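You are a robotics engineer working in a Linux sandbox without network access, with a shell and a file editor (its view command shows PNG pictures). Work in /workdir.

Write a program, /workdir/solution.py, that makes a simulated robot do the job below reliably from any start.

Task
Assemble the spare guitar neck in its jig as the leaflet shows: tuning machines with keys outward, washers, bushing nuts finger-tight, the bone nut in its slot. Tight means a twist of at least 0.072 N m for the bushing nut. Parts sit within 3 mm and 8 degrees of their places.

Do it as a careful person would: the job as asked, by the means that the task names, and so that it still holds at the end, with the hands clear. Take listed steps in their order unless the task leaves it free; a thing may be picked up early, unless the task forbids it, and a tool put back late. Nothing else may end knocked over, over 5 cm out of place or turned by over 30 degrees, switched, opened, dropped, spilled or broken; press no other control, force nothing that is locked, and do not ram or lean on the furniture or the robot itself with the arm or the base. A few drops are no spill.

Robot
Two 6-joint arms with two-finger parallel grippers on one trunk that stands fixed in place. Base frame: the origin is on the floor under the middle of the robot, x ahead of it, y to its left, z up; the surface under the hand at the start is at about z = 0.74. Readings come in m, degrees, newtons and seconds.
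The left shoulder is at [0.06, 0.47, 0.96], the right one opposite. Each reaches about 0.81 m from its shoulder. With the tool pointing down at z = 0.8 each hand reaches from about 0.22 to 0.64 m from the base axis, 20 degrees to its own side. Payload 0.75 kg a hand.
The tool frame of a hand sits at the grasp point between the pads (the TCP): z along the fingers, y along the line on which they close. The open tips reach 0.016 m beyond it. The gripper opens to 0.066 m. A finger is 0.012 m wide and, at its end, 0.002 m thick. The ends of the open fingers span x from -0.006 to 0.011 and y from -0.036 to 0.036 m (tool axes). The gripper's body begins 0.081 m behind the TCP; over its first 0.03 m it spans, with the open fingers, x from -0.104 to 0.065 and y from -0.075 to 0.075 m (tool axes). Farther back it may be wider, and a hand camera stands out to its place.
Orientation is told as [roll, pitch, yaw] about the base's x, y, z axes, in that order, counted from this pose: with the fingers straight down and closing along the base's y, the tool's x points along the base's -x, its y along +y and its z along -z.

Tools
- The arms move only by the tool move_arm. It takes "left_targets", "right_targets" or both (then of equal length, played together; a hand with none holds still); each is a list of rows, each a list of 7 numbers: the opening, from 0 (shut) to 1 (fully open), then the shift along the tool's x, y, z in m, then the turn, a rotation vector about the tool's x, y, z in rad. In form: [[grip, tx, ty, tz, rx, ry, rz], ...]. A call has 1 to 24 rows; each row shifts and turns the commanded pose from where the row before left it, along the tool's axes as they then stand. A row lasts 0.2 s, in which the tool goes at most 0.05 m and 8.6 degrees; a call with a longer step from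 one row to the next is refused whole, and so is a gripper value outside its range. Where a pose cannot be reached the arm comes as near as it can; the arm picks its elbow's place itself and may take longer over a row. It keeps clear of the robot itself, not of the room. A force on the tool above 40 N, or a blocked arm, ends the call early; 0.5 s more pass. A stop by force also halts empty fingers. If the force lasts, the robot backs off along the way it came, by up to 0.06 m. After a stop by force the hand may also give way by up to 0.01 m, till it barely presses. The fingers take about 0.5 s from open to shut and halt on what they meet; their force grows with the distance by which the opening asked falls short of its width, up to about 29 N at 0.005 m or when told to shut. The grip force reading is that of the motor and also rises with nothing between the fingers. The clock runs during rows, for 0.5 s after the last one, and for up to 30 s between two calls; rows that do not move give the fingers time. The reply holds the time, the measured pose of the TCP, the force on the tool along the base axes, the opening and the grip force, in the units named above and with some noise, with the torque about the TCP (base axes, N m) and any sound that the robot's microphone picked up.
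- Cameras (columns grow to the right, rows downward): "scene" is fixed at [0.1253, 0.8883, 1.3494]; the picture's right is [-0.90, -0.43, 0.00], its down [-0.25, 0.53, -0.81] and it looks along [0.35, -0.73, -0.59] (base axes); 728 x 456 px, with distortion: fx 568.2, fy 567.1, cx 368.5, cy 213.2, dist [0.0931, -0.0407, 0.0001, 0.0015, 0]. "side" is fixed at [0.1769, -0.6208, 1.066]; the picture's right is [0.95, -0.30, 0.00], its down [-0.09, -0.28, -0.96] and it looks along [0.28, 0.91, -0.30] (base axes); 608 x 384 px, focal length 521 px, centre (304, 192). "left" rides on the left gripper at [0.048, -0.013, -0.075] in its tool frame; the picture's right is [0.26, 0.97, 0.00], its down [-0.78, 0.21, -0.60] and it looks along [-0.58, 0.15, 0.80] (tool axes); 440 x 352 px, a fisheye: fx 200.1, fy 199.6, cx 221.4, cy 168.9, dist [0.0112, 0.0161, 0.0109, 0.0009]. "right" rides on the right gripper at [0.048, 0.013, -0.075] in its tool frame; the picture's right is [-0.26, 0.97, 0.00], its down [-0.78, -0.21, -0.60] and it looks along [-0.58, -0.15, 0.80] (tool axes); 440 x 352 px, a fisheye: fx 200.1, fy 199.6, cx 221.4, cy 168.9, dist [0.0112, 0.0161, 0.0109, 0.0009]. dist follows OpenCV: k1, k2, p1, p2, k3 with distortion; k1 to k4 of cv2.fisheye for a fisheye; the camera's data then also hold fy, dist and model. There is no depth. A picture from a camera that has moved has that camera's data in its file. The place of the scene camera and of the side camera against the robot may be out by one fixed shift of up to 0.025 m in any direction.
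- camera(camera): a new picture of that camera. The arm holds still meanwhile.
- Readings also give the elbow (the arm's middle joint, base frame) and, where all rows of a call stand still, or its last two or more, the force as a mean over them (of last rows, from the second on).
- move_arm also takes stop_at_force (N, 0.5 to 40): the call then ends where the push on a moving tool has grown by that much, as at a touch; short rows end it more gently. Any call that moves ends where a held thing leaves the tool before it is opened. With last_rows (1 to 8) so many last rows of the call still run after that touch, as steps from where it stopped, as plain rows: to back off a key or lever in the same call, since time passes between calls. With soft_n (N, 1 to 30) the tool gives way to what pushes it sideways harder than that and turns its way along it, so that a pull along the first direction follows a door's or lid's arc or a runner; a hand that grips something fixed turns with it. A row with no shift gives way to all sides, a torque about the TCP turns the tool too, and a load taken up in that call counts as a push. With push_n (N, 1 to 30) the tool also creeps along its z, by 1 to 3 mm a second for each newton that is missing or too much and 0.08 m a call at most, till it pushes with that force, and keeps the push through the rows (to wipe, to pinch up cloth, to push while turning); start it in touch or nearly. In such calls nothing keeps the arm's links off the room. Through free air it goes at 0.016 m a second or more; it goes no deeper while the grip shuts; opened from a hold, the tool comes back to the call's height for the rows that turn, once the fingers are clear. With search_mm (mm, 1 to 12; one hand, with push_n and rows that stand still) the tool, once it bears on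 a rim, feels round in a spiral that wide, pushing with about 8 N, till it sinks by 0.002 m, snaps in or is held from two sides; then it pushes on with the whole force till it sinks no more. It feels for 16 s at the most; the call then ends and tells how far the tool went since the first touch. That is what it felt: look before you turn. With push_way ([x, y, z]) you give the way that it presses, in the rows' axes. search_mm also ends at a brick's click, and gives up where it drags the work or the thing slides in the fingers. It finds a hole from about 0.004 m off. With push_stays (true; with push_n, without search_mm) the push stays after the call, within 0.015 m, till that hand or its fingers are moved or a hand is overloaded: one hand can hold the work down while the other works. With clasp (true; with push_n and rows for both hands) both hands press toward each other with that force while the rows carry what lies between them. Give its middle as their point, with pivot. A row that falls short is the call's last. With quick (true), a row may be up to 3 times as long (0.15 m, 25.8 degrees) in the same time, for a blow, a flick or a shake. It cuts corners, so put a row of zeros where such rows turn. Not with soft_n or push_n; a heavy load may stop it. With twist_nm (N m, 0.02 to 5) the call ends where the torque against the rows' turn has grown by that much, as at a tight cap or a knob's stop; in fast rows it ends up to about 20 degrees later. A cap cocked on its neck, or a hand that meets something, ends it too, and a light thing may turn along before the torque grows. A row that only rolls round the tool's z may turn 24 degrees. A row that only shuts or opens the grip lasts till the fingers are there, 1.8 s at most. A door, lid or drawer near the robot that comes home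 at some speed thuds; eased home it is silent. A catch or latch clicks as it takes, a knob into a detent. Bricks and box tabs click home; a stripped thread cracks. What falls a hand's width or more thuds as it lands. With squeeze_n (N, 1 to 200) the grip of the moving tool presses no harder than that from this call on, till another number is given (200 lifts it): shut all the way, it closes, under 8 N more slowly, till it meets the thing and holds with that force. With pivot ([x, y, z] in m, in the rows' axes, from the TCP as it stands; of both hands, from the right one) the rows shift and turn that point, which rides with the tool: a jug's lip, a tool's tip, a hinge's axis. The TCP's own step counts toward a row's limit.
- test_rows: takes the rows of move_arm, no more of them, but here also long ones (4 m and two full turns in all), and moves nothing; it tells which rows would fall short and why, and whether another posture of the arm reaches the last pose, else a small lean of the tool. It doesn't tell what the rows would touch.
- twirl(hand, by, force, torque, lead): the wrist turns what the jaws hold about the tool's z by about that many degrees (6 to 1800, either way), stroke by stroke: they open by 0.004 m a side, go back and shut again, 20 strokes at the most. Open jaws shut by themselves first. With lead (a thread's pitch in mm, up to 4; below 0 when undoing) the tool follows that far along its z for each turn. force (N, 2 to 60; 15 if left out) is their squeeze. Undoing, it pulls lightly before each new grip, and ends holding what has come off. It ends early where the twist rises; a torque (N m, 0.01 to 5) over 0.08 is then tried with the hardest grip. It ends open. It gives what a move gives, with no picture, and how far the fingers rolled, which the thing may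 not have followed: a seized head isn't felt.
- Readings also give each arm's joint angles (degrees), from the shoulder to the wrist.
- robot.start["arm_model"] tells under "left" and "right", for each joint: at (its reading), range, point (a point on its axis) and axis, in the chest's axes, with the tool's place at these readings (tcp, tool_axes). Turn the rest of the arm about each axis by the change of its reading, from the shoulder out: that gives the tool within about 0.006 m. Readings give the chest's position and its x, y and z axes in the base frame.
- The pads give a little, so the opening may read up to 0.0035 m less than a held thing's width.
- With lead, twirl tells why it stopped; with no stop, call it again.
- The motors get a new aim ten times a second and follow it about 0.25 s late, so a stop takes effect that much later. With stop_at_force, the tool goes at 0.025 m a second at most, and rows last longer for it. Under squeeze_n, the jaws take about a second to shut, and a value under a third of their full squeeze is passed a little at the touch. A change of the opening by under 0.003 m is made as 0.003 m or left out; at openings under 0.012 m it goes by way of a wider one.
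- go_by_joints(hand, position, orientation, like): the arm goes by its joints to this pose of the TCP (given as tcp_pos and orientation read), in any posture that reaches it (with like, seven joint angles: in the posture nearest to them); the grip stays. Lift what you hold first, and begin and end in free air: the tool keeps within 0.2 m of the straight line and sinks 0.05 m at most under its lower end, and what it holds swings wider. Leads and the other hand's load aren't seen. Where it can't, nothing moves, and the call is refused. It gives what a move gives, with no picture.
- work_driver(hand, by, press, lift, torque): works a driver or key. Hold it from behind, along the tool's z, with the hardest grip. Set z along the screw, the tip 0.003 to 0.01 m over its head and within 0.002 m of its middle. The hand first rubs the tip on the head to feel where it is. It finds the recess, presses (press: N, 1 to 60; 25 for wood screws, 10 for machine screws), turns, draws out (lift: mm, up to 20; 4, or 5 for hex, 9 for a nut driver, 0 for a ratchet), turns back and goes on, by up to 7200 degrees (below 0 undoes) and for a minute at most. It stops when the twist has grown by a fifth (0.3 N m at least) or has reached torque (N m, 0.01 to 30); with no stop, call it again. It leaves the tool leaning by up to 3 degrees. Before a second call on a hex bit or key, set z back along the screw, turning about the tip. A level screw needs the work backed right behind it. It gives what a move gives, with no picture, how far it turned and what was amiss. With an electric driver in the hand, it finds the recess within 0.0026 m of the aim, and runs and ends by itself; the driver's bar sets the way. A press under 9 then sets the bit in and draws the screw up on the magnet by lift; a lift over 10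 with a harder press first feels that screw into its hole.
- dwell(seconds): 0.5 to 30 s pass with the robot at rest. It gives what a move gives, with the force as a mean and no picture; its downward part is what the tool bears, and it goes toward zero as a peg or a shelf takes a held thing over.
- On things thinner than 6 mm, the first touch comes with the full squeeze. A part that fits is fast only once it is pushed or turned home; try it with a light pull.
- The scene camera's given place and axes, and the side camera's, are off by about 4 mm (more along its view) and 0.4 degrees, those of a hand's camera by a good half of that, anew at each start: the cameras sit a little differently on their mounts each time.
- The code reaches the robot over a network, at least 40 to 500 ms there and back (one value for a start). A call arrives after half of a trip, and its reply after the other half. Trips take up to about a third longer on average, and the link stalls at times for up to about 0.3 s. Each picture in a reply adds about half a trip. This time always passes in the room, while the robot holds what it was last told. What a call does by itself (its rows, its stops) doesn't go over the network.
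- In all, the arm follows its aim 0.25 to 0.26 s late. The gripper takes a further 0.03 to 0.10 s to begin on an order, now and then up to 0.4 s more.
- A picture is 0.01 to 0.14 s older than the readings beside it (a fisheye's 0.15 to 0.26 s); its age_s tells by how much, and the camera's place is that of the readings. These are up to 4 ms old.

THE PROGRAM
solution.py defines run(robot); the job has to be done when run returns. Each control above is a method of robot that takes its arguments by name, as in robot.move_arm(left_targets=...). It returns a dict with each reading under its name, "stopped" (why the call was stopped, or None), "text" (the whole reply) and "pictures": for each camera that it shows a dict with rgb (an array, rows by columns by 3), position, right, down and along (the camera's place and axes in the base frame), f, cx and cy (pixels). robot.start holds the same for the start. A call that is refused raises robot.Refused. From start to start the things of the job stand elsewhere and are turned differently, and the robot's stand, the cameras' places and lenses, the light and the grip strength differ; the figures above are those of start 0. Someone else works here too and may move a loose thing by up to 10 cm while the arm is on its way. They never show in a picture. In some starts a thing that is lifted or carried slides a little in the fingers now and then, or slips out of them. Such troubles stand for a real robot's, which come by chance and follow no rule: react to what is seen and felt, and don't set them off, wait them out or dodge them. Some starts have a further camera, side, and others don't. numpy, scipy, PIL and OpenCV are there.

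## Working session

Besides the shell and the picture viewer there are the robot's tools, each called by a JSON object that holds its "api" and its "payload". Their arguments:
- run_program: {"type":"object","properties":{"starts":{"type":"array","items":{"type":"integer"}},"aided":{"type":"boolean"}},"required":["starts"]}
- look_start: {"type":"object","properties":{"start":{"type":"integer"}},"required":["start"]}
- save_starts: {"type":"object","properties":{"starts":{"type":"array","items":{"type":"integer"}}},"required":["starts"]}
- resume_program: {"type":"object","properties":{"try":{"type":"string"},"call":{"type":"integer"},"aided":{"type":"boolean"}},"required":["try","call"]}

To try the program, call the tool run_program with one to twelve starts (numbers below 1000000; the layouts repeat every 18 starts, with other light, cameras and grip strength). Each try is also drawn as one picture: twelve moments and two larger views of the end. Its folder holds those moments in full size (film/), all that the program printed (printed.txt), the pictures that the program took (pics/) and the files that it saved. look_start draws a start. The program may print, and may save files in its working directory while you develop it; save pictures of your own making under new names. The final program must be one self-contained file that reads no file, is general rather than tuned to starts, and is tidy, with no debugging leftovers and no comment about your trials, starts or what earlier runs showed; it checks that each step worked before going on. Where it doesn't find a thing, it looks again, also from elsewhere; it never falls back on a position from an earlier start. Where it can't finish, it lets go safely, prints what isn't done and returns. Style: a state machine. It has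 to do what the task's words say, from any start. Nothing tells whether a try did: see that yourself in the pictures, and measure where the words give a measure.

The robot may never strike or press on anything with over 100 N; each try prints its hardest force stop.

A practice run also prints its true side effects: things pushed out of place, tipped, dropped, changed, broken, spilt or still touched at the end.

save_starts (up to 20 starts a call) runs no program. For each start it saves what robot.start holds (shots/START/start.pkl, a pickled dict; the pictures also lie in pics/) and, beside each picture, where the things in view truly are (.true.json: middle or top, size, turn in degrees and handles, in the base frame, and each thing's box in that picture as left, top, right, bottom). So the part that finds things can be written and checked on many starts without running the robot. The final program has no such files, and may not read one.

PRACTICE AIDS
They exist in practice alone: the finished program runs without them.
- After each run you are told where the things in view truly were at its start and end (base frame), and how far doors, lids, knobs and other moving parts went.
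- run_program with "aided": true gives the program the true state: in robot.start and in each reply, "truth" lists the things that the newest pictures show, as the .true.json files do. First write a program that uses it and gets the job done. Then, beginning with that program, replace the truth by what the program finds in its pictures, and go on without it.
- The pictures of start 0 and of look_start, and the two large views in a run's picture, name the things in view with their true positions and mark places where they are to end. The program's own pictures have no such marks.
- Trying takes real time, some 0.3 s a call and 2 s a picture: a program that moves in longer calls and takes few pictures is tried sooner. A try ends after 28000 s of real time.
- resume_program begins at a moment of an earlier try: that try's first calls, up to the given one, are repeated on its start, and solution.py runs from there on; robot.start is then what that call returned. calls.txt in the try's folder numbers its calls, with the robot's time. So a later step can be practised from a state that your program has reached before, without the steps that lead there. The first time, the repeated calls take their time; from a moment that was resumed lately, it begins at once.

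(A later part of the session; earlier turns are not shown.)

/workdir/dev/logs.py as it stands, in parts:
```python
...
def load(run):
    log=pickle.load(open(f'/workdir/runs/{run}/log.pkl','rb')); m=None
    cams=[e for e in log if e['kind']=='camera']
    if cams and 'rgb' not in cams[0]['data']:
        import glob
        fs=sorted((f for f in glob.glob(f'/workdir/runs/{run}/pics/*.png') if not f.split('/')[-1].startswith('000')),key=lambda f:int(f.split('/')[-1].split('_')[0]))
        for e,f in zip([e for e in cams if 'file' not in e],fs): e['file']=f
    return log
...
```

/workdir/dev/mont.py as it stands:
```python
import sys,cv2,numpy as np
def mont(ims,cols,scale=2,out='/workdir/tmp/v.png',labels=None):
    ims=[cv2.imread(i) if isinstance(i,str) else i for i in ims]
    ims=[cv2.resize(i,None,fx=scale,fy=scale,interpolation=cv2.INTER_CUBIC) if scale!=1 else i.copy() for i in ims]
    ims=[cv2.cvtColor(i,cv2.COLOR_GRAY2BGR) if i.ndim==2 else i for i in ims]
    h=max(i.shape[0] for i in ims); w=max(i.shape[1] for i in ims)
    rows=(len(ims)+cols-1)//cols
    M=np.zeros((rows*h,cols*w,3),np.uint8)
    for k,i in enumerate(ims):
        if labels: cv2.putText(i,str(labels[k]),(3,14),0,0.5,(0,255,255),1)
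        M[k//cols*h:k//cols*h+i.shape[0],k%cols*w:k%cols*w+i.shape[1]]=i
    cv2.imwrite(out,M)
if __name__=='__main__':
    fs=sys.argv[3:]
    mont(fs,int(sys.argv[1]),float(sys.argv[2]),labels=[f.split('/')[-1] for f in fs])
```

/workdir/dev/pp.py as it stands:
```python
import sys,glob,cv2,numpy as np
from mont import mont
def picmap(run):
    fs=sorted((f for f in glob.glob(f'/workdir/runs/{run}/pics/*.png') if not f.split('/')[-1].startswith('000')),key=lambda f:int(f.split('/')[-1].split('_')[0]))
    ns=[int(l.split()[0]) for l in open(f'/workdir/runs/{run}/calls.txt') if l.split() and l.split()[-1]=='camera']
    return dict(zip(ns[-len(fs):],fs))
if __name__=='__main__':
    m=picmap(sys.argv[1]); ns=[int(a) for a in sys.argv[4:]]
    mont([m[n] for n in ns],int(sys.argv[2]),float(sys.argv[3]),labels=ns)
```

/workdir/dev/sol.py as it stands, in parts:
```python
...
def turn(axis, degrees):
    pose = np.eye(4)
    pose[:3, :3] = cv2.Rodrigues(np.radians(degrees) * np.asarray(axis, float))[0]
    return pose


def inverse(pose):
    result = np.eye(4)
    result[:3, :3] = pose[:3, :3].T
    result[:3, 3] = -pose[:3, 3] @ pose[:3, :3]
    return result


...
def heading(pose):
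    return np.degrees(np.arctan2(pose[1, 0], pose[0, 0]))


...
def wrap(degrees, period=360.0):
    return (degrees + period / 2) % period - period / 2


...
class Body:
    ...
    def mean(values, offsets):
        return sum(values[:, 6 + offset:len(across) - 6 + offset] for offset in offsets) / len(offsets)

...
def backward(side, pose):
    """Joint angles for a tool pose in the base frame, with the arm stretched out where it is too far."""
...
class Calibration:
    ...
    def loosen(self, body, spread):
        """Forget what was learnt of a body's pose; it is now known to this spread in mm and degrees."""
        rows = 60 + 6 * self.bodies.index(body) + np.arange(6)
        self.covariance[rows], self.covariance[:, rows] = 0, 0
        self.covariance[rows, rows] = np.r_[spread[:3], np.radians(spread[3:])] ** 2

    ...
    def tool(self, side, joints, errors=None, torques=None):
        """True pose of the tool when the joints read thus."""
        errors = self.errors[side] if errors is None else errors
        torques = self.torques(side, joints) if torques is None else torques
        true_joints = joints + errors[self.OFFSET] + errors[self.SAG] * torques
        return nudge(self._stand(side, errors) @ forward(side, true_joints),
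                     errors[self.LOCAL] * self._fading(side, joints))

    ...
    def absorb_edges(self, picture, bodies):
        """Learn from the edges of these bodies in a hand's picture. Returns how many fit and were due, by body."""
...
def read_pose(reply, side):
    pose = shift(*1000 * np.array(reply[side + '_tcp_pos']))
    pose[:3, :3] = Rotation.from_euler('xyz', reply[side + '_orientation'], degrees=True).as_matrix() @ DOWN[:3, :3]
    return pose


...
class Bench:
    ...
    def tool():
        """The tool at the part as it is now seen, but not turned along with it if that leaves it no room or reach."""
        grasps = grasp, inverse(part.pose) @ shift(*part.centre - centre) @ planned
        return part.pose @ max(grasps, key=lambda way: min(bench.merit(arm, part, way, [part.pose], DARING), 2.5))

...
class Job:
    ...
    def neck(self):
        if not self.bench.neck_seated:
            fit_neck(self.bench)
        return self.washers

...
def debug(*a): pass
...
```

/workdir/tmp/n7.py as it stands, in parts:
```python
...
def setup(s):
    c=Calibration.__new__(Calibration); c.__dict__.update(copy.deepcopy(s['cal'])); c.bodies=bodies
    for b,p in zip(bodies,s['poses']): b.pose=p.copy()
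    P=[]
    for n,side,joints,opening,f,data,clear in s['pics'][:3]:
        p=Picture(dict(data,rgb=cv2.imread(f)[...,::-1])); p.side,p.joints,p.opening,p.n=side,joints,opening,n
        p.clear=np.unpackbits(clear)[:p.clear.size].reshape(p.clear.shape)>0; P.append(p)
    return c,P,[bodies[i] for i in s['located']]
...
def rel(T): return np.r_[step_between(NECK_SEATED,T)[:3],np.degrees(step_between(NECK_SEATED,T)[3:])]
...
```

```bash
cd /workdir && cat > tmp/n13.py <<'E'
from n7 import *
import itertools
half=int(sys.argv[1]); res=[]
runs=sorted({s['run'] for s in S})[half::2]
for run in runs:
    log={e['n']:e for e in load(run) if 'n' in e}
    def left_at(n):
        while log[n]['kind']=='camera': n-=1
        return backward('left',read_pose(log[n]['reply'],'left'))
    held={}
    for s in [s for s in S if s['run']==run]:
        if not s['held']: held={}; continue
        row=[]
        for v in range(2):
            c,P,loc=setup(s); j=P[0].joints
            neck.pose=c.tool('left',j)@held[v] if v in held else s['expected']; exp=rel(neck.pose)
            c.loosen(neck,np.array(s['spread'])); f=[]
            for p in P:
                if v:
                    j2=left_at(p.n); neck.pose=c.tool('left',j2)@inverse(c.tool('left',j))@neck.pose; j=j2
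                f.append(c.absorb_edges(p,loc).get(neck,(0,80)))
            h=inverse(c.tool('left',j))@neck.pose; f=np.array(f,float)
            good=(f[:,0]>np.maximum(15,.4*f[:,1])).sum()
            d=rel(c.tool('left',P[0].joints)@h)-exp
            if good>=2-(exp[0]>60) or v not in held: held[v]=h
            row.append(np.r_[f[:,0].sum()/f[:,1].sum(),good,d])
        res.append((run,P[0].n,rel(s['expected']),np.array(row)))
pickle.dump(res,open('/workdir/tmp/res%d.pkl'%half,'wb'))
E
cat > tmp/n14.py <<'E'
import pickle,numpy as np
np.set_printoptions(precision=2,suppress=True,linewidth=200)
R=pickle.load(open('/workdir/tmp/res0.pkl','rb'))+pickle.load(open('/workdir/tmp/res1.pkl','rb'))
E=np.array([r[2] for r in R]); A=np.array([r[3] for r in R])
for name,m in (('aside',E[:,0]>60),('high',(E[:,0]<60)&(E[:,2]>25)),('low',(E[:,0]<60)&(E[:,2]<=25))):
    print(name,m.sum(),'fit',A[m,:,0].mean(0),'min',A[m,:,0].min(0),'3 good',(A[m,:,1]==3).mean(0),'<2',(A[m,:,1]<2).sum(0))
    print(' change of held, rms\n',np.sqrt((A[m,:,2:]**2).mean(0)))
E
export OMP_NUM_THREADS=1; time (dev/py tmp/n13.py 0 & dev/py tmp/n13.py 1; wait); dev/py tmp/n14.py
```

```text
aside 32 fit [0.57 0.68] min [0.37 0.53] 3 good [0.19 0.56] <2 [9 0]
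 change of held, rms
 [[0.7  1.23 2.26 0.31 1.05 0.1 ]
 [0.58 0.52 2.29 0.26 0.37 0.08]]
high 58 fit [0.64 0.72] min [0.26 0.34] 3 good [0.55 0.93] <2 [2 1]
 change of held, rms
 [[0.57 0.74 1.3  0.3  0.44 0.12]
 [0.32 0.45 0.9  0.25 0.41 0.09]]
low 64 fit [0.75 0.78] min [0.49 0.51] 3 good [0.77 0.92] <2 [0 0]
 change of held, rms
 [[0.47 0.69 6.22 1.36 0.24 0.08]
 [0.37 0.59 6.16 1.35 0.25 0.07]]
real	0m54.402s
user	1m24.526s
sys	0m2.651s
```

```bash
cd /workdir && cat src/i_fasten.py src/j_bone.py; for s in 361 364 365 366 368 369 371 373 374 376 377; do echo "=== $s"; grep -E "^[0-9]+ (tight|TROUBLE nuts|bone|nut h)" runs/062_start$s/debug.txt | cut -c1-110 | sed 's/  */ /g' | head -14; done | head -60; awk '{print $2}' runs/062_start371/debug.txt | sort | uniq -c
```

```text
# ---------------------------------------------------------------- washers and bushing nuts

POST_HEIGHT = 17.5
THREAD_START, NUT_HOME = -0.8, Washer.THICKNESS - Nut.STEM
FIRST_RESISTANCE, THREAD_STROKES = 0.09, 35
AIMS = [(-0.8, 0.6), (-0.8, 1.3), (-1.6, 0.8), (-0.6, 0), (0.3, 0.8), (-1.8, -0.4), (-0.6, -1), (-0.6, 2.2), (-2.6, 1.4),
        (1.2, 1.6), (0.8, -0.8), (-2.8, 0), (1.8, 0.4), (-0.8, -2)]
STROKE = np.linspace(30, -30, 9)


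def leans_at_post(bench, arm, post):
    """The least and the most that a tool can lean while it puts something on a post."""
    leans = [lean for lean in range(0, 46, 2) if all(
        arm.reaches(bench.on_headstock(post, height, arm.bearing(post)) @ shift(6) @ corner_grip(0, 1, lean))
        for height in (0, POST_HEIGHT + 18))]
    return (min(leans), max(leans)) if leans else (180, 180)


def post_rating(bench, posts, most_tilt):
    """Rates a grasp of a ring by how far the ring would have to tilt, and the tool to lean, at a post."""
    leans = {(arm, post): leans_at_post(bench, arm, post) for arm in bench.arms for post in posts}

    def rate(post, arm, grasp):
        lean = np.clip(lean_of(grasp), *leans[arm, post])
        return 6 - 6 * ((lean - lean_of(grasp)) / most_tilt) ** 2 - (lean / 20) ** 2 - max(lean_of(grasp) - 28, 0) / 8

    return rate


def over_post(bench, arm, post):
    """Bring a held ring down till a post's top stands in it, aiming round about if it lands on that top."""
    top = bench.on_headstock(post, POST_HEIGHT, arm.bearing(post))
    (least, most), is_nut = leans_at_post(bench, arm, post), isinstance(arm.load, Nut)

    def tool(x, y, z):
        lean = np.clip(lean_of(inverse(arm.held)), least - 2 * is_nut, most + 4)
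        return top @ shift(x, y, z) @ pointing(0, lean) @ shift(*-arm.held[:3, 3])

    convey(bench, arm, arm.standoff(tool(0, 0, -6), point=arm.held[:3, 3]))
    for x, y in AIMS[:8] if is_nut else AIMS:
        check_hand(bench, arm)
        entered = tool(x, y, -6)
        if arm.stretch(entered) > LONGEST_REACH + 4 or is_nut and tilt_of(entered @ arm.held) > 4:
            break
        arm.approach(entered, arm.held[:3, 3])
        debug('hover', (inverse(top) @ arm.load_pose)[:3, 3])
        arm.glide(entered, free=False)
        debug('over', (x, y), (inverse(top) @ arm.load_pose)[:3, 3])
        if (inverse(top) @ arm.load_pose)[2, 3] < -3.5:
            return
        arm.glide(arm.standoff(entered, point=arm.held[:3, 3]))
    raise Trouble(f'a {arm.load.NAME} does not go over its post')


def check_washer(bench, pictures, washer, post):
    """Look whether a washer lies round its post. The bare hole looks a little like one."""
    pose, score = fit_outline(pictures, Washer.OUTLINE, bench.on_headstock(post), (1, 1, 0.5, 0, 0, 0))
    debug('washer', post, (pose - bench.on_headstock(post))[:3, 3], round(100 * score))
    washer.pose = bench.on_headstock(post)
    if score > 0.74 and norm((pose - washer.pose)[:3, 3]) < 3:
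        washer.post, washer.done = post, True
    return washer.done


def fit_washer(bench, posts):
    """Put a washer on one of the posts."""
    arm, post = fetch(bench, Washer, posts, post_rating(bench, posts, 32))
    washer = arm.load
    over_post(bench, arm, post)
    lowest = np.r_[carry(arm.load_pose, washer.corners), carry(arm.pose, TIP_CORNERS)][:, 2].min()
    arm.sink(shift(*bench.on_headstock(post)[:3, 3] - [*arm.load_pose[:2, 3], lowest]) @ arm.pose)
    release(bench, arm)
    if not (check_washer(bench, [bench.look(arm)], washer, post)
            or check_washer(bench, look_over(bench, [bench.on_headstock(post)[:3, 3]], distance=150), washer, post)):
        bench.lose(washer)
        raise Trouble('a washer has missed its post')


def start_nut(bench, posts):
    """Set a nut on one of the posts and start its thread."""
    arm, post = fetch(bench, Nut, posts, post_rating(bench, posts, 1))
    over_post(bench, arm, post)
    nut, grasp = arm.load, inverse(upright(*arm.load_pose[:3, 3], heading(arm.load_pose))) @ arm.pose
    foot = upright(*arm.load_pose[:2, 3], bench.on_headstock(post)[2, 3], heading(arm.load_pose))
    nut.pose, nut.post = bench.on_headstock(post, THREAD_START, heading(foot)), post

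    def tool(height, yaw=0.0):
        return foot @ upright(0, 0, height, yaw) @ grasp

    arm.sink(tool(-3))
    debug('sunk', (inverse(foot) @ arm.load_pose)[:3, 3])
    swing = [yaw for yaw in STROKE if arm.reaches(shift(z=3) @ tool(0, yaw))]
    for attempt in range(4):
        arm.work([tool(-5 - 2 * attempt, yaw) for yaw in [yaw for yaw in swing[::-1] if yaw > 0 or attempt] + swing[1:]], pace=40)
        debug('swing', len(swing), round((inverse(foot) @ arm.load_pose)[2, 3], 1))
        if (inverse(foot) @ arm.load_pose)[2, 3] < THREAD_START + 1.2:
            break
    arm.stay()
    nut.pose = bench.on_headstock(post, THREAD_START, heading(arm.load_pose))
    release(bench, arm)


def nut_height(bench, arm, nut):
    """Look how far above the headstock the end of a nut's stem stands."""
    post = nut.post
    expected = bench.on_headstock(post, (THREAD_START + NUT_HOME) / 2, heading(nut.pose))
    nut.pose, score = fit_outline([bench.look(arm)], Nut.ON_POST, expected, (0.3, 0.3, 2, 0, 0, 20))
    height = (inverse(bench.on_headstock(post)) @ nut.pose)[2, 3]
    debug('height', height, round(wrap(heading(nut.pose) - heading(arm.pose), 60)), round(100 * score))
    return height


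def twist_nut(arm, poses, stepwise):
    """Grip a nut and turn it along the poses, stepwise once it resists.

    Returns the poses passed and whether the nut has forced the shut fingers apart. That takes their whole strength,
    about 0.1 N m, and so tells that it is tight.
    """
    done = 0
    if stepwise:
        arm.set_opening(0)
    else:
        try:
            arm.work(poses[1:], 0, pace=40, lead=1, twist_nm=FIRST_RESISTANCE)
            return poses, False
        except Stopped:
            done = np.argmin([abs(wrap(heading(arm.pose) - heading(pose))) for pose in poses])
    narrowest = arm.opening
    while done + 1 < len(poses):
        done += 1
        arm.work([poses[done]], pace=40)
        narrowest = min(narrowest, arm.opening)
        if Nut.WIDTH - 1.1 < narrowest < arm.opening - 0.4:
            return poses[:done + 1], True
    return poses, False


def tighten_nut(bench, nut):
    """Run a nut down by sixths of a turn, with the leaning hand swinging about its axis, till it is tight."""
    def stroke(arm, lean):
        return [bench.on_headstock(nut.post, Washer.THICKNESS + 1.2, arm.bearing(nut.post) + yaw) @ corner_grip(0, 1.2, lean)
                for yaw in STROKE]

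    leans = {arm: arm.least_lean(lambda lean: [shift(z=14) @ pose for pose in stroke(arm, lean)]) for arm in bench.arms}
    arm = min(bench.arms, key=leans.get)
    poses = stroke(arm, leans[arm])
    bench.take(arm).travel(arm.standoff(shift(z=1.5) @ poses[0]), nut.OPENING + 4)
    bench.look(arm)
    debug('tighten', nut.post, arm.side, leans[arm])
    arm.land(shift(z=1.5) @ poses[0], 2.0)
    arm.set_opening(0)
    if arm.opening < nut.GRIP[0]:
        nut.post = None
        bench.lose(nut)
        raise Trouble('a bushing nut has missed its post')
    bias, forced = np.zeros(3), 0
    for count in range(1, THREAD_STROKES + 14):
        nut.strokes += 1
        passed, tight = twist_nut(arm, [shift(*-bias) @ pose for pose in poses], forced or nut.strokes >= THREAD_STROKES)
        debug('stroke', nut.strokes, arm.opening, len(passed), tight, bias)
        arm.work(passed[::-1], nut.OPENING, pace=40, lead=1)
        bias = np.clip(bias + 0.4 * (carry(arm.pose, TIP) - carry(poses[0], TIP)), -3, 3)
        forced = forced + 1 if tight else 0
        nut.done = forced > 1 and (nut.strokes > 0.8 * THREAD_STROKES or nut_height(bench, arm, nut) < NUT_HOME + 2)
        if nut.done:
            return arm.slide(shift(z=30) @ arm.pose)
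        if count % 6 == 0:
            arm.anchor(arm.command)
    if nut_height(bench, arm, nut) > THREAD_START - 1:
        nut.post, nut.strokes = None, 0
    raise Trouble('a bushing nut does not run down its thread')


# ---------------------------------------------------------------- the bone nut

LIP = LIP_TOP - SLOT_FLOOR


def slot_pose(bench):
    return bench.neck.pose @ shift(0, np.mean(SLOT), SLOT_FLOOR)


def seat_bone(bench, arm):
    """Set the bone nut on the slot's lip, slide it against the fretboard's end and work it down there."""
    def tool(x, y, z, yaw=0.0):
        return slot_pose(bench) @ upright(x, y, z, yaw) @ inverse(arm.held)

    def offset():
        return (inverse(slot_pose(bench)) @ arm.load_pose)[:3, 3]

    convey(bench, arm, arm.standoff(tool(0, -3.5, LIP)))
    for attempt, back in enumerate((-3.5, -3.5, -5, -2.5, -6)):
        check_hand(bench, arm)
        arm.land(tool(0, back, LIP), 1.0, press=1.5)
        debug('bone landed', offset())
        arm.work([tool(0, 4 + attempt, LIP - 2)], pace=1.5)
        debug('bone pushed', offset())
        wiggle = [tool(-1.5, 3, -3, yaw * (1 + attempt / 2)) for yaw in (0, 1.2, -1.2, 0.8, -0.8, 0)]
        arm.work(wiggle + [tool(-1.5, 0, -5)], pace=3)
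        debug('bone down', offset())
        if offset()[2] < LIP - 1.7 and abs(offset()[1]) < 2.5 + attempt / 4:
            break
        arm.slide(arm.standoff(tool(0, back, LIP)))
    else:
        raise Trouble('the bone nut does not go into its slot')
    aim = np.array([-1.5, offset()[1], -1.0])
    for _ in range(8):
        if abs(offset()[0]) < 0.8:
            break
        aim[0] -= 0.7 * np.clip(offset()[0], -1.5, 1.5)
        arm.work([tool(*aim)], pace=1.0)
        debug('bone centred', offset())
    arm.stay()
    arm.load.pose = slot_pose(bench) @ shift(offset()[0])
    release(bench, arm)


def fit_bone(bench):
    model = Bone(np.eye(4))
    arm, _ = fetch(bench, Bone, [None], lambda _, arm, grasp: bench.merit(
        arm, model, grasp, [slot_pose(bench) @ shift(0, y, z) for y, z in ((-5, LIP), (5, 0))]))
    bone = arm.load
    seat_bone(bench, arm)
    pictures = [bench.look(arm)] + look_over(bench, [slot_pose(bench)[:3, 3]], 50, 130)
    if not (sight(pictures, bone, (1, 1, 1, 3, 1, 1)) and shaded_right(pictures, bone)):
        bench.lose(bone)
        raise Trouble('the bone nut has missed its slot')
    off = inverse(slot_pose(bench)) @ bone.pose
    debug('bone', off[:3, 3], tilt_of(off), heading(off))
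    if norm(off[:3, 3]) > 2.2 or tilt_of(off) > 7:
        raise Trouble('the bone nut is not down in its slot')
    bone.done = True
=== 361
738 tighten (23.0, 40.0) left 22
939 tighten (23.0, 0.0) right 22
1073 tighten (-23.0, 40.0) left 12
1216 tighten (-23.0, 0.0) right 10
1364 tighten (-23.0, -40.0) right 2
1496 TROUBLE nuts Stopped('stopped in row 5 (left hand): the held thing left the tool; the commanded pose is n
1659 tighten (23.0, -40.0) right 12
1798 bone landed [-0. -4.3 2.6]
1799 bone pushed [-2.1 -0.3 3.6]
1800 bone down [-0.1 -0.5 -1.1]
1806 bone [-0.4 -0.2 -0.8] 2.4 -0.4
=== 364
841 tighten (23.0, 40.0) left 22
1038 tighten (23.0, 0.0) right 20
1180 tighten (23.0, -40.0) right 12
1329 tighten (-23.0, 40.0) left 12
1476 tighten (-23.0, 0.0) right 10
1630 tighten (-23.0, -40.0) right 0
1771 bone landed [-0.5 -4. 2.5]
1772 bone pushed [-2.4 -0.7 2. ]
1773 bone down [-1.6 -0.9 -0.8]
1774 bone centred [ 0.8 -2.2 3.6]
1775 bone centred [ 0.1 -1. 1.6]
1782 bone [ 0. -0.4 -0.7] 0.5 -0.6
=== 365
784 tighten (23.0, 40.0) right 0
926 tighten (23.0, 0.0) right 0
1070 tighten (23.0, -40.0) right 0
1214 tighten (-23.0, 40.0) right 0
1355 tighten (-23.0, 0.0) right 0
1471 TROUBLE nuts Missing('no loose bushing nut is in sight')
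1596 tighten (-23.0, -40.0) right 0
1730 bone landed [ 0.8 -3.6 2.8]
1731 bone pushed [ 2.3 -0. 0.5]
1732 bone down [ 2.4 -0.2 0.6]
1733 bone centred [-1.1 -0.2 1. ]
1734 bone centred [-1.2 -0.2 0.5]
1735 bone centred [-1. -0.1 0.5]
1736 bone centred [-0.9 -0.2 0.5]
=== 366
641 tighten (23.0, 40.0) left 24
815 tighten (23.0, -40.0) right 10
986 tighten (-23.0, 40.0) left 14
1132 tighten (-23.0, 0.0) right 8
1288 tighten (-23.0, -40.0) right 0
1468 tighten (23.0, 0.0) right 18
1615 bone landed [ 0.3 -3.9 2.9]
1616 bone pushed [-2.5 -0.7 2.9]
1617 bone down [-1.3 -0.3 -0.7]
1618 bone centred [-1.4 -0.3 0.9]
1619 bone centred [ 0.1 -0.6 0. ]
1625 bone [ 0.2 0.7 -0.4] 3.1 -0.3
=== 368
777 tighten (23.0, 40.0) right 0
920 tighten (23.0, 0.0) right 0
1065 tighten (23.0, -40.0) right 0
1232 tighten (-23.0, 40.0) right 0
1375 tighten (-23.0, -40.0) right 0
1526 TROUBLE nuts Trouble('a bushing nut is not where it was')
     22 ==
      1 bodies
      2 body
      5 bone
     29 fetch
      2 fingers
     19 found
     13 hover
     62 in
      1 jig
     29 landed
     12 machine
     16 neck
      2 orient
     13 over
     29 picked
     10 put
     13 rivals
      9 seat
     70 sight
    231 stroke
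      6 sunk
      7 swing
      1 table
      6 tighten
      6 washer
```

```bash
cd /workdir && cat > tmp/t1.py <<'E'
from logs import *
import glob,re
for d in sorted(glob.glob('/workdir/runs/%s_start*'%sys.argv[1])):
    run=d.split('/')[-1]; L=[l.split(None,2) for l in open(d+'/debug.txt')]; log={e['n']:e for e in load(run) if 'n' in e}
    out=[]; cur=None
    for l in L:
        if l[1]=='tighten': cur=dict(side='left' if 'left' in l[2] else 'right',s=[]); out.append(cur)
        if l[1]=='stroke': cur['s'].append((int(l[0]),l[2].split()))
    t=[]
    for c in out:
        n,w=c['s'][-1]; r=log[n]['reply']; s=c['side']
        first=next((x[1][0] for x in c['s'] if x[1][3]=='True'),None)
        t.append('%s/%s w%.1f g%.0f Mz%.2f'%(first,w[0],float(w[1]),r[s+'_gripper_force'],r[s+'_wrist_torque'][2]))
    print(run[-3:],' | '.join(t))
    print('     ',[l[2].strip() for l in L if l[1]=='bone'][-1:], [l[2].strip() for l in L if l[1]=='height'])
E
dev/py tmp/t1.py 062; cat runs/062_start371/printed.txt | tail -5
```

```text
361 37/42 w11.0 g33 Mz0.19 | 37/38 w11.0 g33 Mz0.17 | 37/38 w11.0 g33 Mz0.21 | 37/38 w10.6 g33 Mz0.28 | 37/38 w11.0 g34 Mz0.28 | 37/38 w11.0 g33 Mz0.25
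      ['[-0.4 -0.2 -0.8] 2.4 -0.4'] []
364 37/43 w10.9 g33 Mz0.28 | 37/38 w10.9 g33 Mz0.25 | 37/38 w10.9 g33 Mz0.24 | 37/38 w10.9 g33 Mz0.12 | 37/38 w10.9 g33 Mz0.23 | 37/38 w11.2 g33 Mz0.16
      ['[ 0.  -0.4 -0.7] 0.5 -0.6'] []
365 37/38 w10.9 g32 Mz0.28 | 37/38 w11.2 g31 Mz0.29 | 37/38 w10.9 g32 Mz0.21 | 37/38 w10.6 g32 Mz0.27 | 37/38 w10.9 g32 Mz0.30 | 37/38 w10.9 g32 Mz0.13
      ['[-0.3  0.1 -0. ] 3.2 -0.4'] []
366 37/41 w10.9 g34 Mz0.25 | 39/40 w10.6 g34 Mz0.36 | 37/38 w10.4 g33 Mz0.25 | 38/39 w10.9 g33 Mz0.35 | 38/39 w10.7 g33 Mz0.30 | 37/38 w10.7 g33 Mz0.23
      ['[ 0.2  0.7 -0.4] 3.1 -0.3'] []
368 37/38 w11.1 g32 Mz0.25 | 37/38 w11.1 g32 Mz0.24 | 37/38 w10.7 g32 Mz0.26 | 37/38 w11.1 g32 Mz0.28 | 37/38 w11.1 g32 Mz0.26 | 37/38 w11.1 g32 Mz0.16
      ['[ 0.5  0.4 -0.6] 4.7 -0.1'] []
369 37/38 w10.6 g33 Mz0.21 | 36/37 w10.6 g33 Mz0.24 | 37/38 w10.8 g33 Mz0.23 | 37/38 w10.8 g33 Mz0.22 | 38/39 w10.6 g33 Mz0.26 | 37/38 w10.8 g32 Mz0.26
      ['[-0.5 -0.5 -0.3] 0.6 0.7'] []
371 37/38 w11.1 g23 Mz0.15 | 37/38 w11.1 g23 Mz0.19 | 37/38 w11.1 g23 Mz0.15 | 38/39 w10.8 g23 Mz0.21 | 37/40 w10.9 g23 Mz0.12 | 37/38 w10.8 g22 Mz0.24
      ['[ 0.5 -0.6 -0.4] 1.4 -0.1'] []
372 
      [] []
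373 37/38 w11.1 g25 Mz0.26 | 37/38 w11.1 g26 Mz0.25 | 37/38 w11.1 g25 Mz0.23 | 37/38 w11.1 g26 Mz0.19 | 37/38 w11.1 g25 Mz0.27 | 37/38 w11.1 g25 Mz0.22
      ['[ 0.2  0.5 -0.5] 4.1 -0.3'] []
374 37/40 w10.7 g33 Mz0.19 | 37/38 w10.9 g33 Mz0.22 | 37/38 w10.9 g33 Mz0.25 | 37/38 w10.8 g33 Mz0.26 | 38/39 w10.7 g33 Mz0.22 | 37/38 w10.8 g32 Mz0.26
      ['[-0.9  0.  -0.8] 2.1 0.2'] []
376 37/38 w11.4 g20 Mz0.17 | 37/38 w11.2 g20 Mz0.17 | 37/38 w10.9 g20 Mz0.19 | 37/38 w10.9 g20 Mz0.17 | 37/38 w11.4 g20 Mz0.15 | 37/38 w11.0 g20 Mz0.16
      ['[-0.4  0.3 -0.3] 1.9 -0.4'] []
377 38/43 w11.1 g24 Mz0.17 | 37/38 w11.1 g25 Mz0.23 | 37/38 w11.1 g25 Mz0.19 | 37/40 w10.9 g25 Mz0.22 | 37/38 w11.1 g26 Mz0.25 | 37/38 w11.1 g25 Mz0.23
      ['[ 0.2 -0.1 -0.9] 0.8 -0.2'] []
```

```bash
cd /workdir && cat > tmp/t2.py <<'E'
from logs import *
import glob,re
for run in sys.argv[1:]:
    d='/workdir/runs/'+run; L=[l.split(None,2) for l in open(d+'/debug.txt')]; log={e['n']:e for e in load(run) if 'n' in e}
    out=[]; cur=None
    for l in L:
        if l[1]=='tighten': cur=dict(side='left' if 'left' in l[2] else 'right',s=[],t=l[2].strip()); out.append(cur)
        if l[1]=='stroke': cur['s'].append((int(l[0]),l[2].split()))
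    for c in out[1:6:2]:
        s=c['side']; print(run,c['t'])
        for (n0,_),(n,w) in zip(c['s'][33:],c['s'][34:]):
            E=[log[k] for k in range(n0+2,n+1) if log[k]['kind']=='move_arm']
            print('  ',w[0],' '.join('%.0f:%.2f/%.1f'%(wrap(heading(e['pose'])-heading(E[0]['pose'])),e['reply'][s+'_wrist_torque'][2],1000*e['reply'][s+'_gripper_width']) for e in E))
E
dev/py tmp/t2.py 062_start376 062_start371 062_start368
```

```text
062_start376 (23.0, 0.0) right 0
   35 0:-0.05/10.4 -8:0.08/10.4 -15:0.17/10.4 -22:0.13/10.4 -30:0.10/10.4 -37:0.09/10.4 -45:0.08/10.4 -53:0.12/10.4 -60:0.10/10.4
   36 0:-0.05/10.4 -7:0.07/10.4 -15:0.15/10.4 -22:0.18/10.4 -30:0.17/10.4 -37:0.14/10.4 -45:0.15/10.4 -52:0.16/10.6 -59:0.17/10.6
   37 0:0.02/10.6 -7:0.19/10.4 -15:0.20/10.9
   38 0:-0.08/10.6 -7:0.16/10.6 -15:0.13/10.9 -23:0.17/11.2
062_start376 (-23.0, 40.0) right 0
   35 0:-0.07/10.6 -7:0.10/10.6 -15:0.04/10.6 -22:0.10/10.6 -30:0.08/10.6 -37:0.06/10.6 -45:0.09/10.6 -52:0.13/10.6 -60:0.10/10.6
   36 0:-0.06/10.4 -8:0.12/10.4 -15:0.16/10.4 -23:0.11/10.4 -30:0.14/10.4 -38:0.13/10.4 -45:0.21/10.4 -52:0.16/10.4 -60:0.19/10.4
   37 0:-0.05/10.6 -7:0.19/10.4 -15:0.22/10.9
   38 0:-0.04/10.4 -7:0.18/10.4 -15:0.17/10.9
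062_start376 (-23.0, -40.0) right 0
   35 0:-0.09/10.4 -7:0.10/10.4 -15:0.11/10.4 -22:0.15/10.4 -30:0.13/10.4 -37:0.11/10.4 -45:0.12/10.4 -52:0.11/10.4 -60:0.09/10.4
   36 0:-0.09/10.6 -7:0.11/10.6 -14:0.10/10.6 -22:0.07/10.6 -30:0.15/10.6 -37:0.20/10.6 -45:0.18/10.6 -52:0.24/10.6 -60:0.14/10.6
   37 0:-0.10/10.4 -7:0.23/10.4 -15:0.14/10.9
   38 0:-0.10/10.4 -7:0.17/10.4 -15:0.15/10.7 -22:0.16/11.0
062_start371 (23.0, -40.0) right 12
   35 0:-0.06/10.3 -8:0.14/10.3 -15:0.08/10.3 -23:0.08/10.3 -30:0.11/10.3 -38:0.10/10.3 -45:0.11/10.3 -53:0.10/10.3 -60:0.07/10.3
   36 0:-0.10/10.3 -7:0.14/10.3 -15:0.08/10.3 -23:0.11/10.3 -30:0.11/10.3 -37:0.11/10.3 -45:0.15/10.3 -52:0.16/10.3 -60:0.20/10.3
   37 0:-0.05/10.6 -8:0.22/10.5 -15:0.21/10.5 -22:0.16/10.9 -30:0.20/11.2
   38 0:-0.04/10.5 -7:0.13/10.5 -14:0.22/10.6 -22:0.22/10.6 -30:0.19/11.1
062_start371 (-23.0, -40.0) right 0
   35 0:-0.10/10.5 -7:0.10/10.5 -15:0.08/10.5 -23:0.11/10.5 -30:0.13/10.5 -38:0.08/10.5 -45:0.11/10.5 -52:0.12/10.5 -60:0.11/10.5
   36 0:-0.08/10.3 -7:0.14/10.3 -15:0.10/10.3 -22:0.17/10.3 -30:0.13/10.3 -37:0.16/10.3 -45:0.18/10.3 -52:0.17/10.3 -60:0.19/10.3
   37 0:-0.07/4.6 -7:0.18/4.3 -15:0.13/4.5 -23:0.12/4.3 -30:0.15/4.6 -38:0.15/4.3 -45:0.14/4.5 -52:0.11/4.3 -60:0.12/4.6
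   38 0:-0.11/13.3 -7:0.19/10.3 -15:0.17/10.5 -22:0.20/10.9
   39 0:-0.09/10.2 -8:0.18/10.3 -15:0.26/10.3 -22:0.21/10.8
062_start371 (23.0, 0.0) right 20
   35 0:-0.04/10.3 -8:0.08/10.3 -15:0.11/10.3 -22:0.08/10.3 -30:0.09/10.3 -37:0.09/10.3 -45:0.06/10.3 -53:0.04/10.3 -60:0.04/10.3
   36 0:-0.05/10.2 -7:0.05/10.2 -15:0.08/10.2 -22:0.08/10.2 -30:0.11/10.2 -38:0.09/10.2 -45:0.10/10.2 -52:0.12/10.2 -60:0.07/10.2
   37 0:-0.07/10.5 -7:0.24/10.3 -15:0.22/10.8
   38 0:-0.11/10.5 -8:0.20/10.3 -15:0.24/10.8
062_start368 (23.0, 0.0) right 0
   35 0:-0.04/10.4 -7:0.08/10.4 -15:0.13/10.4 -23:0.14/10.4 -30:0.15/10.4 -38:0.15/10.4 -45:0.12/10.4 -52:0.12/10.4 -60:0.10/10.4
   36 0:-0.10/10.0 -7:0.13/10.0 -15:0.14/10.0 -22:0.14/10.0 -30:0.14/10.0 -37:0.13/10.0 -44:0.15/10.0 -52:0.23/10.4 -60:0.20/10.4
   37 0:-0.04/10.4 -7:0.22/10.4 -15:0.28/10.4 -22:0.22/10.4 -30:0.26/10.4 -37:0.27/10.0 -45:0.30/10.4 -52:0.28/10.7
   38 0:-0.03/11.1 -7:0.15/11.1 -15:0.15/10.7 -23:0.08/10.4 -30:0.11/10.4 -37:0.24/10.4 -45:0.30/10.4 -52:0.26/10.7 -60:0.24/11.1
062_start368 (-23.0, 40.0) right 0
   35 0:-0.04/10.4 -7:0.09/10.4 -15:0.14/10.4 -22:0.12/10.4 -30:0.15/10.0 -37:0.18/10.0 -45:0.10/10.0 -52:0.14/10.0 -60:0.13/10.0
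   36 0:-0.11/10.4 -7:0.15/10.4 -15:0.15/10.4 -22:0.20/10.4 -30:0.22/10.4 -38:0.20/10.4 -45:0.24/10.4 -52:0.28/10.4 -60:0.25/10.4
   37 0:0.00/10.4 -7:0.30/10.4 -15:0.28/10.4 -22:0.26/10.7 -30:0.25/11.1
   38 0:-0.05/10.4 -7:0.11/10.4 -15:0.23/10.4 -22:0.35/10.4 -29:0.34/10.4 -37:0.25/10.7 -44:0.28/11.1
062_start368 (-23.0, 0.0) right 0
   35 0:-0.08/10.4 -7:0.15/10.4 -15:0.12/10.4 -22:0.04/10.4 -30:0.09/10.4 -37:0.15/10.4 -45:0.08/10.4 -52:0.12/10.4 -60:0.08/10.4
   36 0:-0.07/10.0 -7:0.15/10.0 -15:0.16/10.0 -23:0.13/10.0 -30:0.09/10.0 -37:0.19/10.0 -45:0.18/10.0 -52:0.26/10.0 -59:0.23/10.4
   37 0:-0.04/10.4 -7:0.25/10.4 -15:0.30/10.4 -22:0.20/10.4 -30:0.33/10.4 -37:0.31/10.4 -45:0.24/10.7 -52:0.25/11.1
   38 0:-0.09/11.1 -7:0.02/10.7 -15:0.02/10.4 -22:0.09/10.4 -29:0.23/10.4 -37:0.23/10.4 -45:0.24/10.7 -52:0.16/11.1
```

```bash
cd /workdir && cat > tmp/t3.py <<'E'
from logs import *
import glob,re
for d in sorted(glob.glob('/workdir/runs/%s_start*'%sys.argv[1])):
    run=d.split('/')[-1]; L=[l.split(None,2) for l in open(d+'/debug.txt')]; log={e['n']:e for e in load(run) if 'n' in e}
    out=[]; cur=None
    for l in L:
        if l[1]=='tighten': cur=dict(side='left' if 'left' in l[2] else 'right',s=[],t=l[2].strip()); out.append(cur)
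        if l[1]=='stroke': cur['s'].append((int(l[0]),l[2].split()))
    nets=[]; g=0
    for c in out:
        s=c['side']; base=[]; peak=[]
        for (n0,_),(n,w) in zip(c['s'][33:],c['s'][34:]):
            E=[log[k]['reply'] for k in range(n0+2,n+1) if log[k]['kind']=='move_arm']
            M=[e[s+'_wrist_torque'][2] for e in E][1:]; g=E[-1][s+'_gripper_force']
            if w[0]=='35': base=M
            if w[3]=='True': peak+=M[-3:-1] if len(M)>3 else M[-2:]
        nets.append(np.mean(peak)-np.mean(base))
    if nets: print(run[-3:],'grip %.0f'%g,np.round(nets,3),'mean %.3f'%np.mean(nets))
E
dev/py tmp/t3.py 062
```

```text
361 grip 33 [0.15 0.07 0.16 0.17 0.21 0.12] mean 0.147
364 grip 33 [0.14 0.1  0.12 0.15 0.14 0.18] mean 0.136
365 grip 32 [0.19 0.17 0.17 0.17 0.21 0.14] mean 0.176
366 grip 33 [0.11 0.15 0.13 0.22 0.19 0.12] mean 0.155
368 grip 32 [0.16 0.16 0.15 0.15 0.17 0.15] mean 0.157
369 grip 32 [0.08 0.14 0.12 0.18 0.14 0.16] mean 0.138
371 grip 22 [0.11 0.1  0.08 0.1  0.06 0.15] mean 0.101
373 grip 25 [0.15 0.13 0.11 0.14 0.14 0.12] mean 0.132
374 grip 32 [0.09 0.14 0.13 0.17 0.15 0.18] mean 0.142
376 grip 20 [0.07 0.06 0.11 0.1  0.1  0.06] mean 0.085
377 grip 25 [0.1  0.11 0.13 0.1  0.13 0.13] mean 0.118
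```

```bash
cd /workdir && cat > tmp/t4.py <<'E'
from logs import *
import glob,re
rows=[]
def yaw(T): return heading(T@turn(Z,90))
for d in sorted(glob.glob('/workdir/runs/%s_start*'%sys.argv[1])):
    run=d.split('/')[-1]; L=[l.split(None,2) for l in open(d+'/debug.txt')]; log={e['n']:e for e in load(run) if 'n' in e}
    out=[]; cur=None; sw=[]
    for l in L:
        if l[1]=='sunk': sw=[]
        if l[1]=='swing': sw.append((int(l[0]),l[2].strip()))
        if l[1]=='tighten': cur=dict(side='left' if 'left' in l[2] else 'right',s=[],lean=int(l[2].split()[-1]),sw=sw); out.append(cur)
        if l[1]=='stroke': cur['s'].append((int(l[0]),l[2].split()))
    t=[]
    for c in out:
        s=c['side']; e0=log[c['sw'][-1][0]]; y0=yaw(e0['pose'])
        n1=c['s'][0][0]; start=yaw(log[n1-1]['pose']); snap=wrap(y0-start,60)
        k=next(i for i,x in enumerate(c['s']) if x[1][3]=='True')
        n0,n=c['s'][k-1][0],c['s'][k][0]
        E=[log[j] for j in range(n0+1,n+1) if log[j]['kind']=='move_arm']
        ang=snap+60*k+wrap(start-yaw(E[-1]['pose']))-2160
        g=E[-1]['reply'][s+'_gripper_force']
        t.append('%s%d%s%d:%4.0f'%(s[0],c['lean'],e0['side'][0],len(c['sw']),ang)); rows.append((g,c['lean'],ang,len(c['sw'])))
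    if t: print(run[-3:],'g%.0f'%g,'  '.join(t))
R=np.array(rows)
for gl,gh in ((0,27),(27,40)):
    for a,b in ((0,4),(5,15),(16,30)):
        m=(R[:,0]>gl)&(R[:,0]<gh)&(R[:,1]>=a)&(R[:,1]<=b); print(gl,gh,a,b,m.sum(),np.median(R[m,2]).round(),np.sort(R[m,2]).round())
E
dev/py tmp/t4.py 062
```

```text
361 g33 l22l1:  52  r22l1: -15  l12l1:  45  r10l1:  47  r2l1:  47  r12r1:  59
364 g33 l22l1:  37  r20l1:   8  r12r1:  45  l12l1:  53  r10l1:  48  r0r1:  45
365 g32 r0r1:  44  r0r1:  52  r0r1:  60  r0r1:  45  r0r1:  45  r0r1:  45
366 g33 l24l1:  52  r10r1: 150  l14l1:  29  r8r1: 112  r0r1: 105  r18r1:  37
368 g31 r0r1:  44  r0r1:  52  r0r1:  44  r0l1:  49  r0r1:  52  r0r1:  52
369 g33 l22l1:  37  r20l1: -74  r12r1:  37  l12l1:  44  r10l1:  55  r2l1:  40
371 g23 l24l2:  30  r12r1:  30  l14l1:  22  r0r1:  82  r10l1:  86  r20l1:  -6
373 g25 r0r1:  38  r0r1:  30  r0r1:  37  r0r1:  45  r0r1:  30  r0r1:  38
374 g33 l24l1:  44  l14l1:  45  r10r1:  45  r2r1:  37  r22l1:  53  r12r1:  52
376 g20 r0r1:  15  r0r1:  14  r0r1:  15  r0r1:  15  r0r1:  15  r0r1:  15
377 g25 l22l1:  97  r20r1:  30  r12r1:  22  l12l1:  37  r10l1:  70  r2r1:  37
0 27 0 4 14 30.0 [14. 15. 15. 15. 15. 15. 30. 30. 37. 37. 38. 38. 45. 82.]
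0 27 5 15 6 33.0 [22. 22. 30. 37. 70. 86.]
0 27 16 30 4 30.0 [-6. 30. 30. 97.]
27 40 0 4 17 45.0 [ 37.  40.  44.  44.  44.  45.  45.  45.  45.  47.  49.  52.  52.  52.  52.  60. 105.]
27 40 5 15 15 47.0 [ 29.  37.  44.  45.  45.  45.  45.  47.  48.  52.  53.  55.  59. 112. 150.]
27 40 16 30 10 37.0 [-74. -15.   8.  37.  37.  37.  44.  52.  52.  53.]
```

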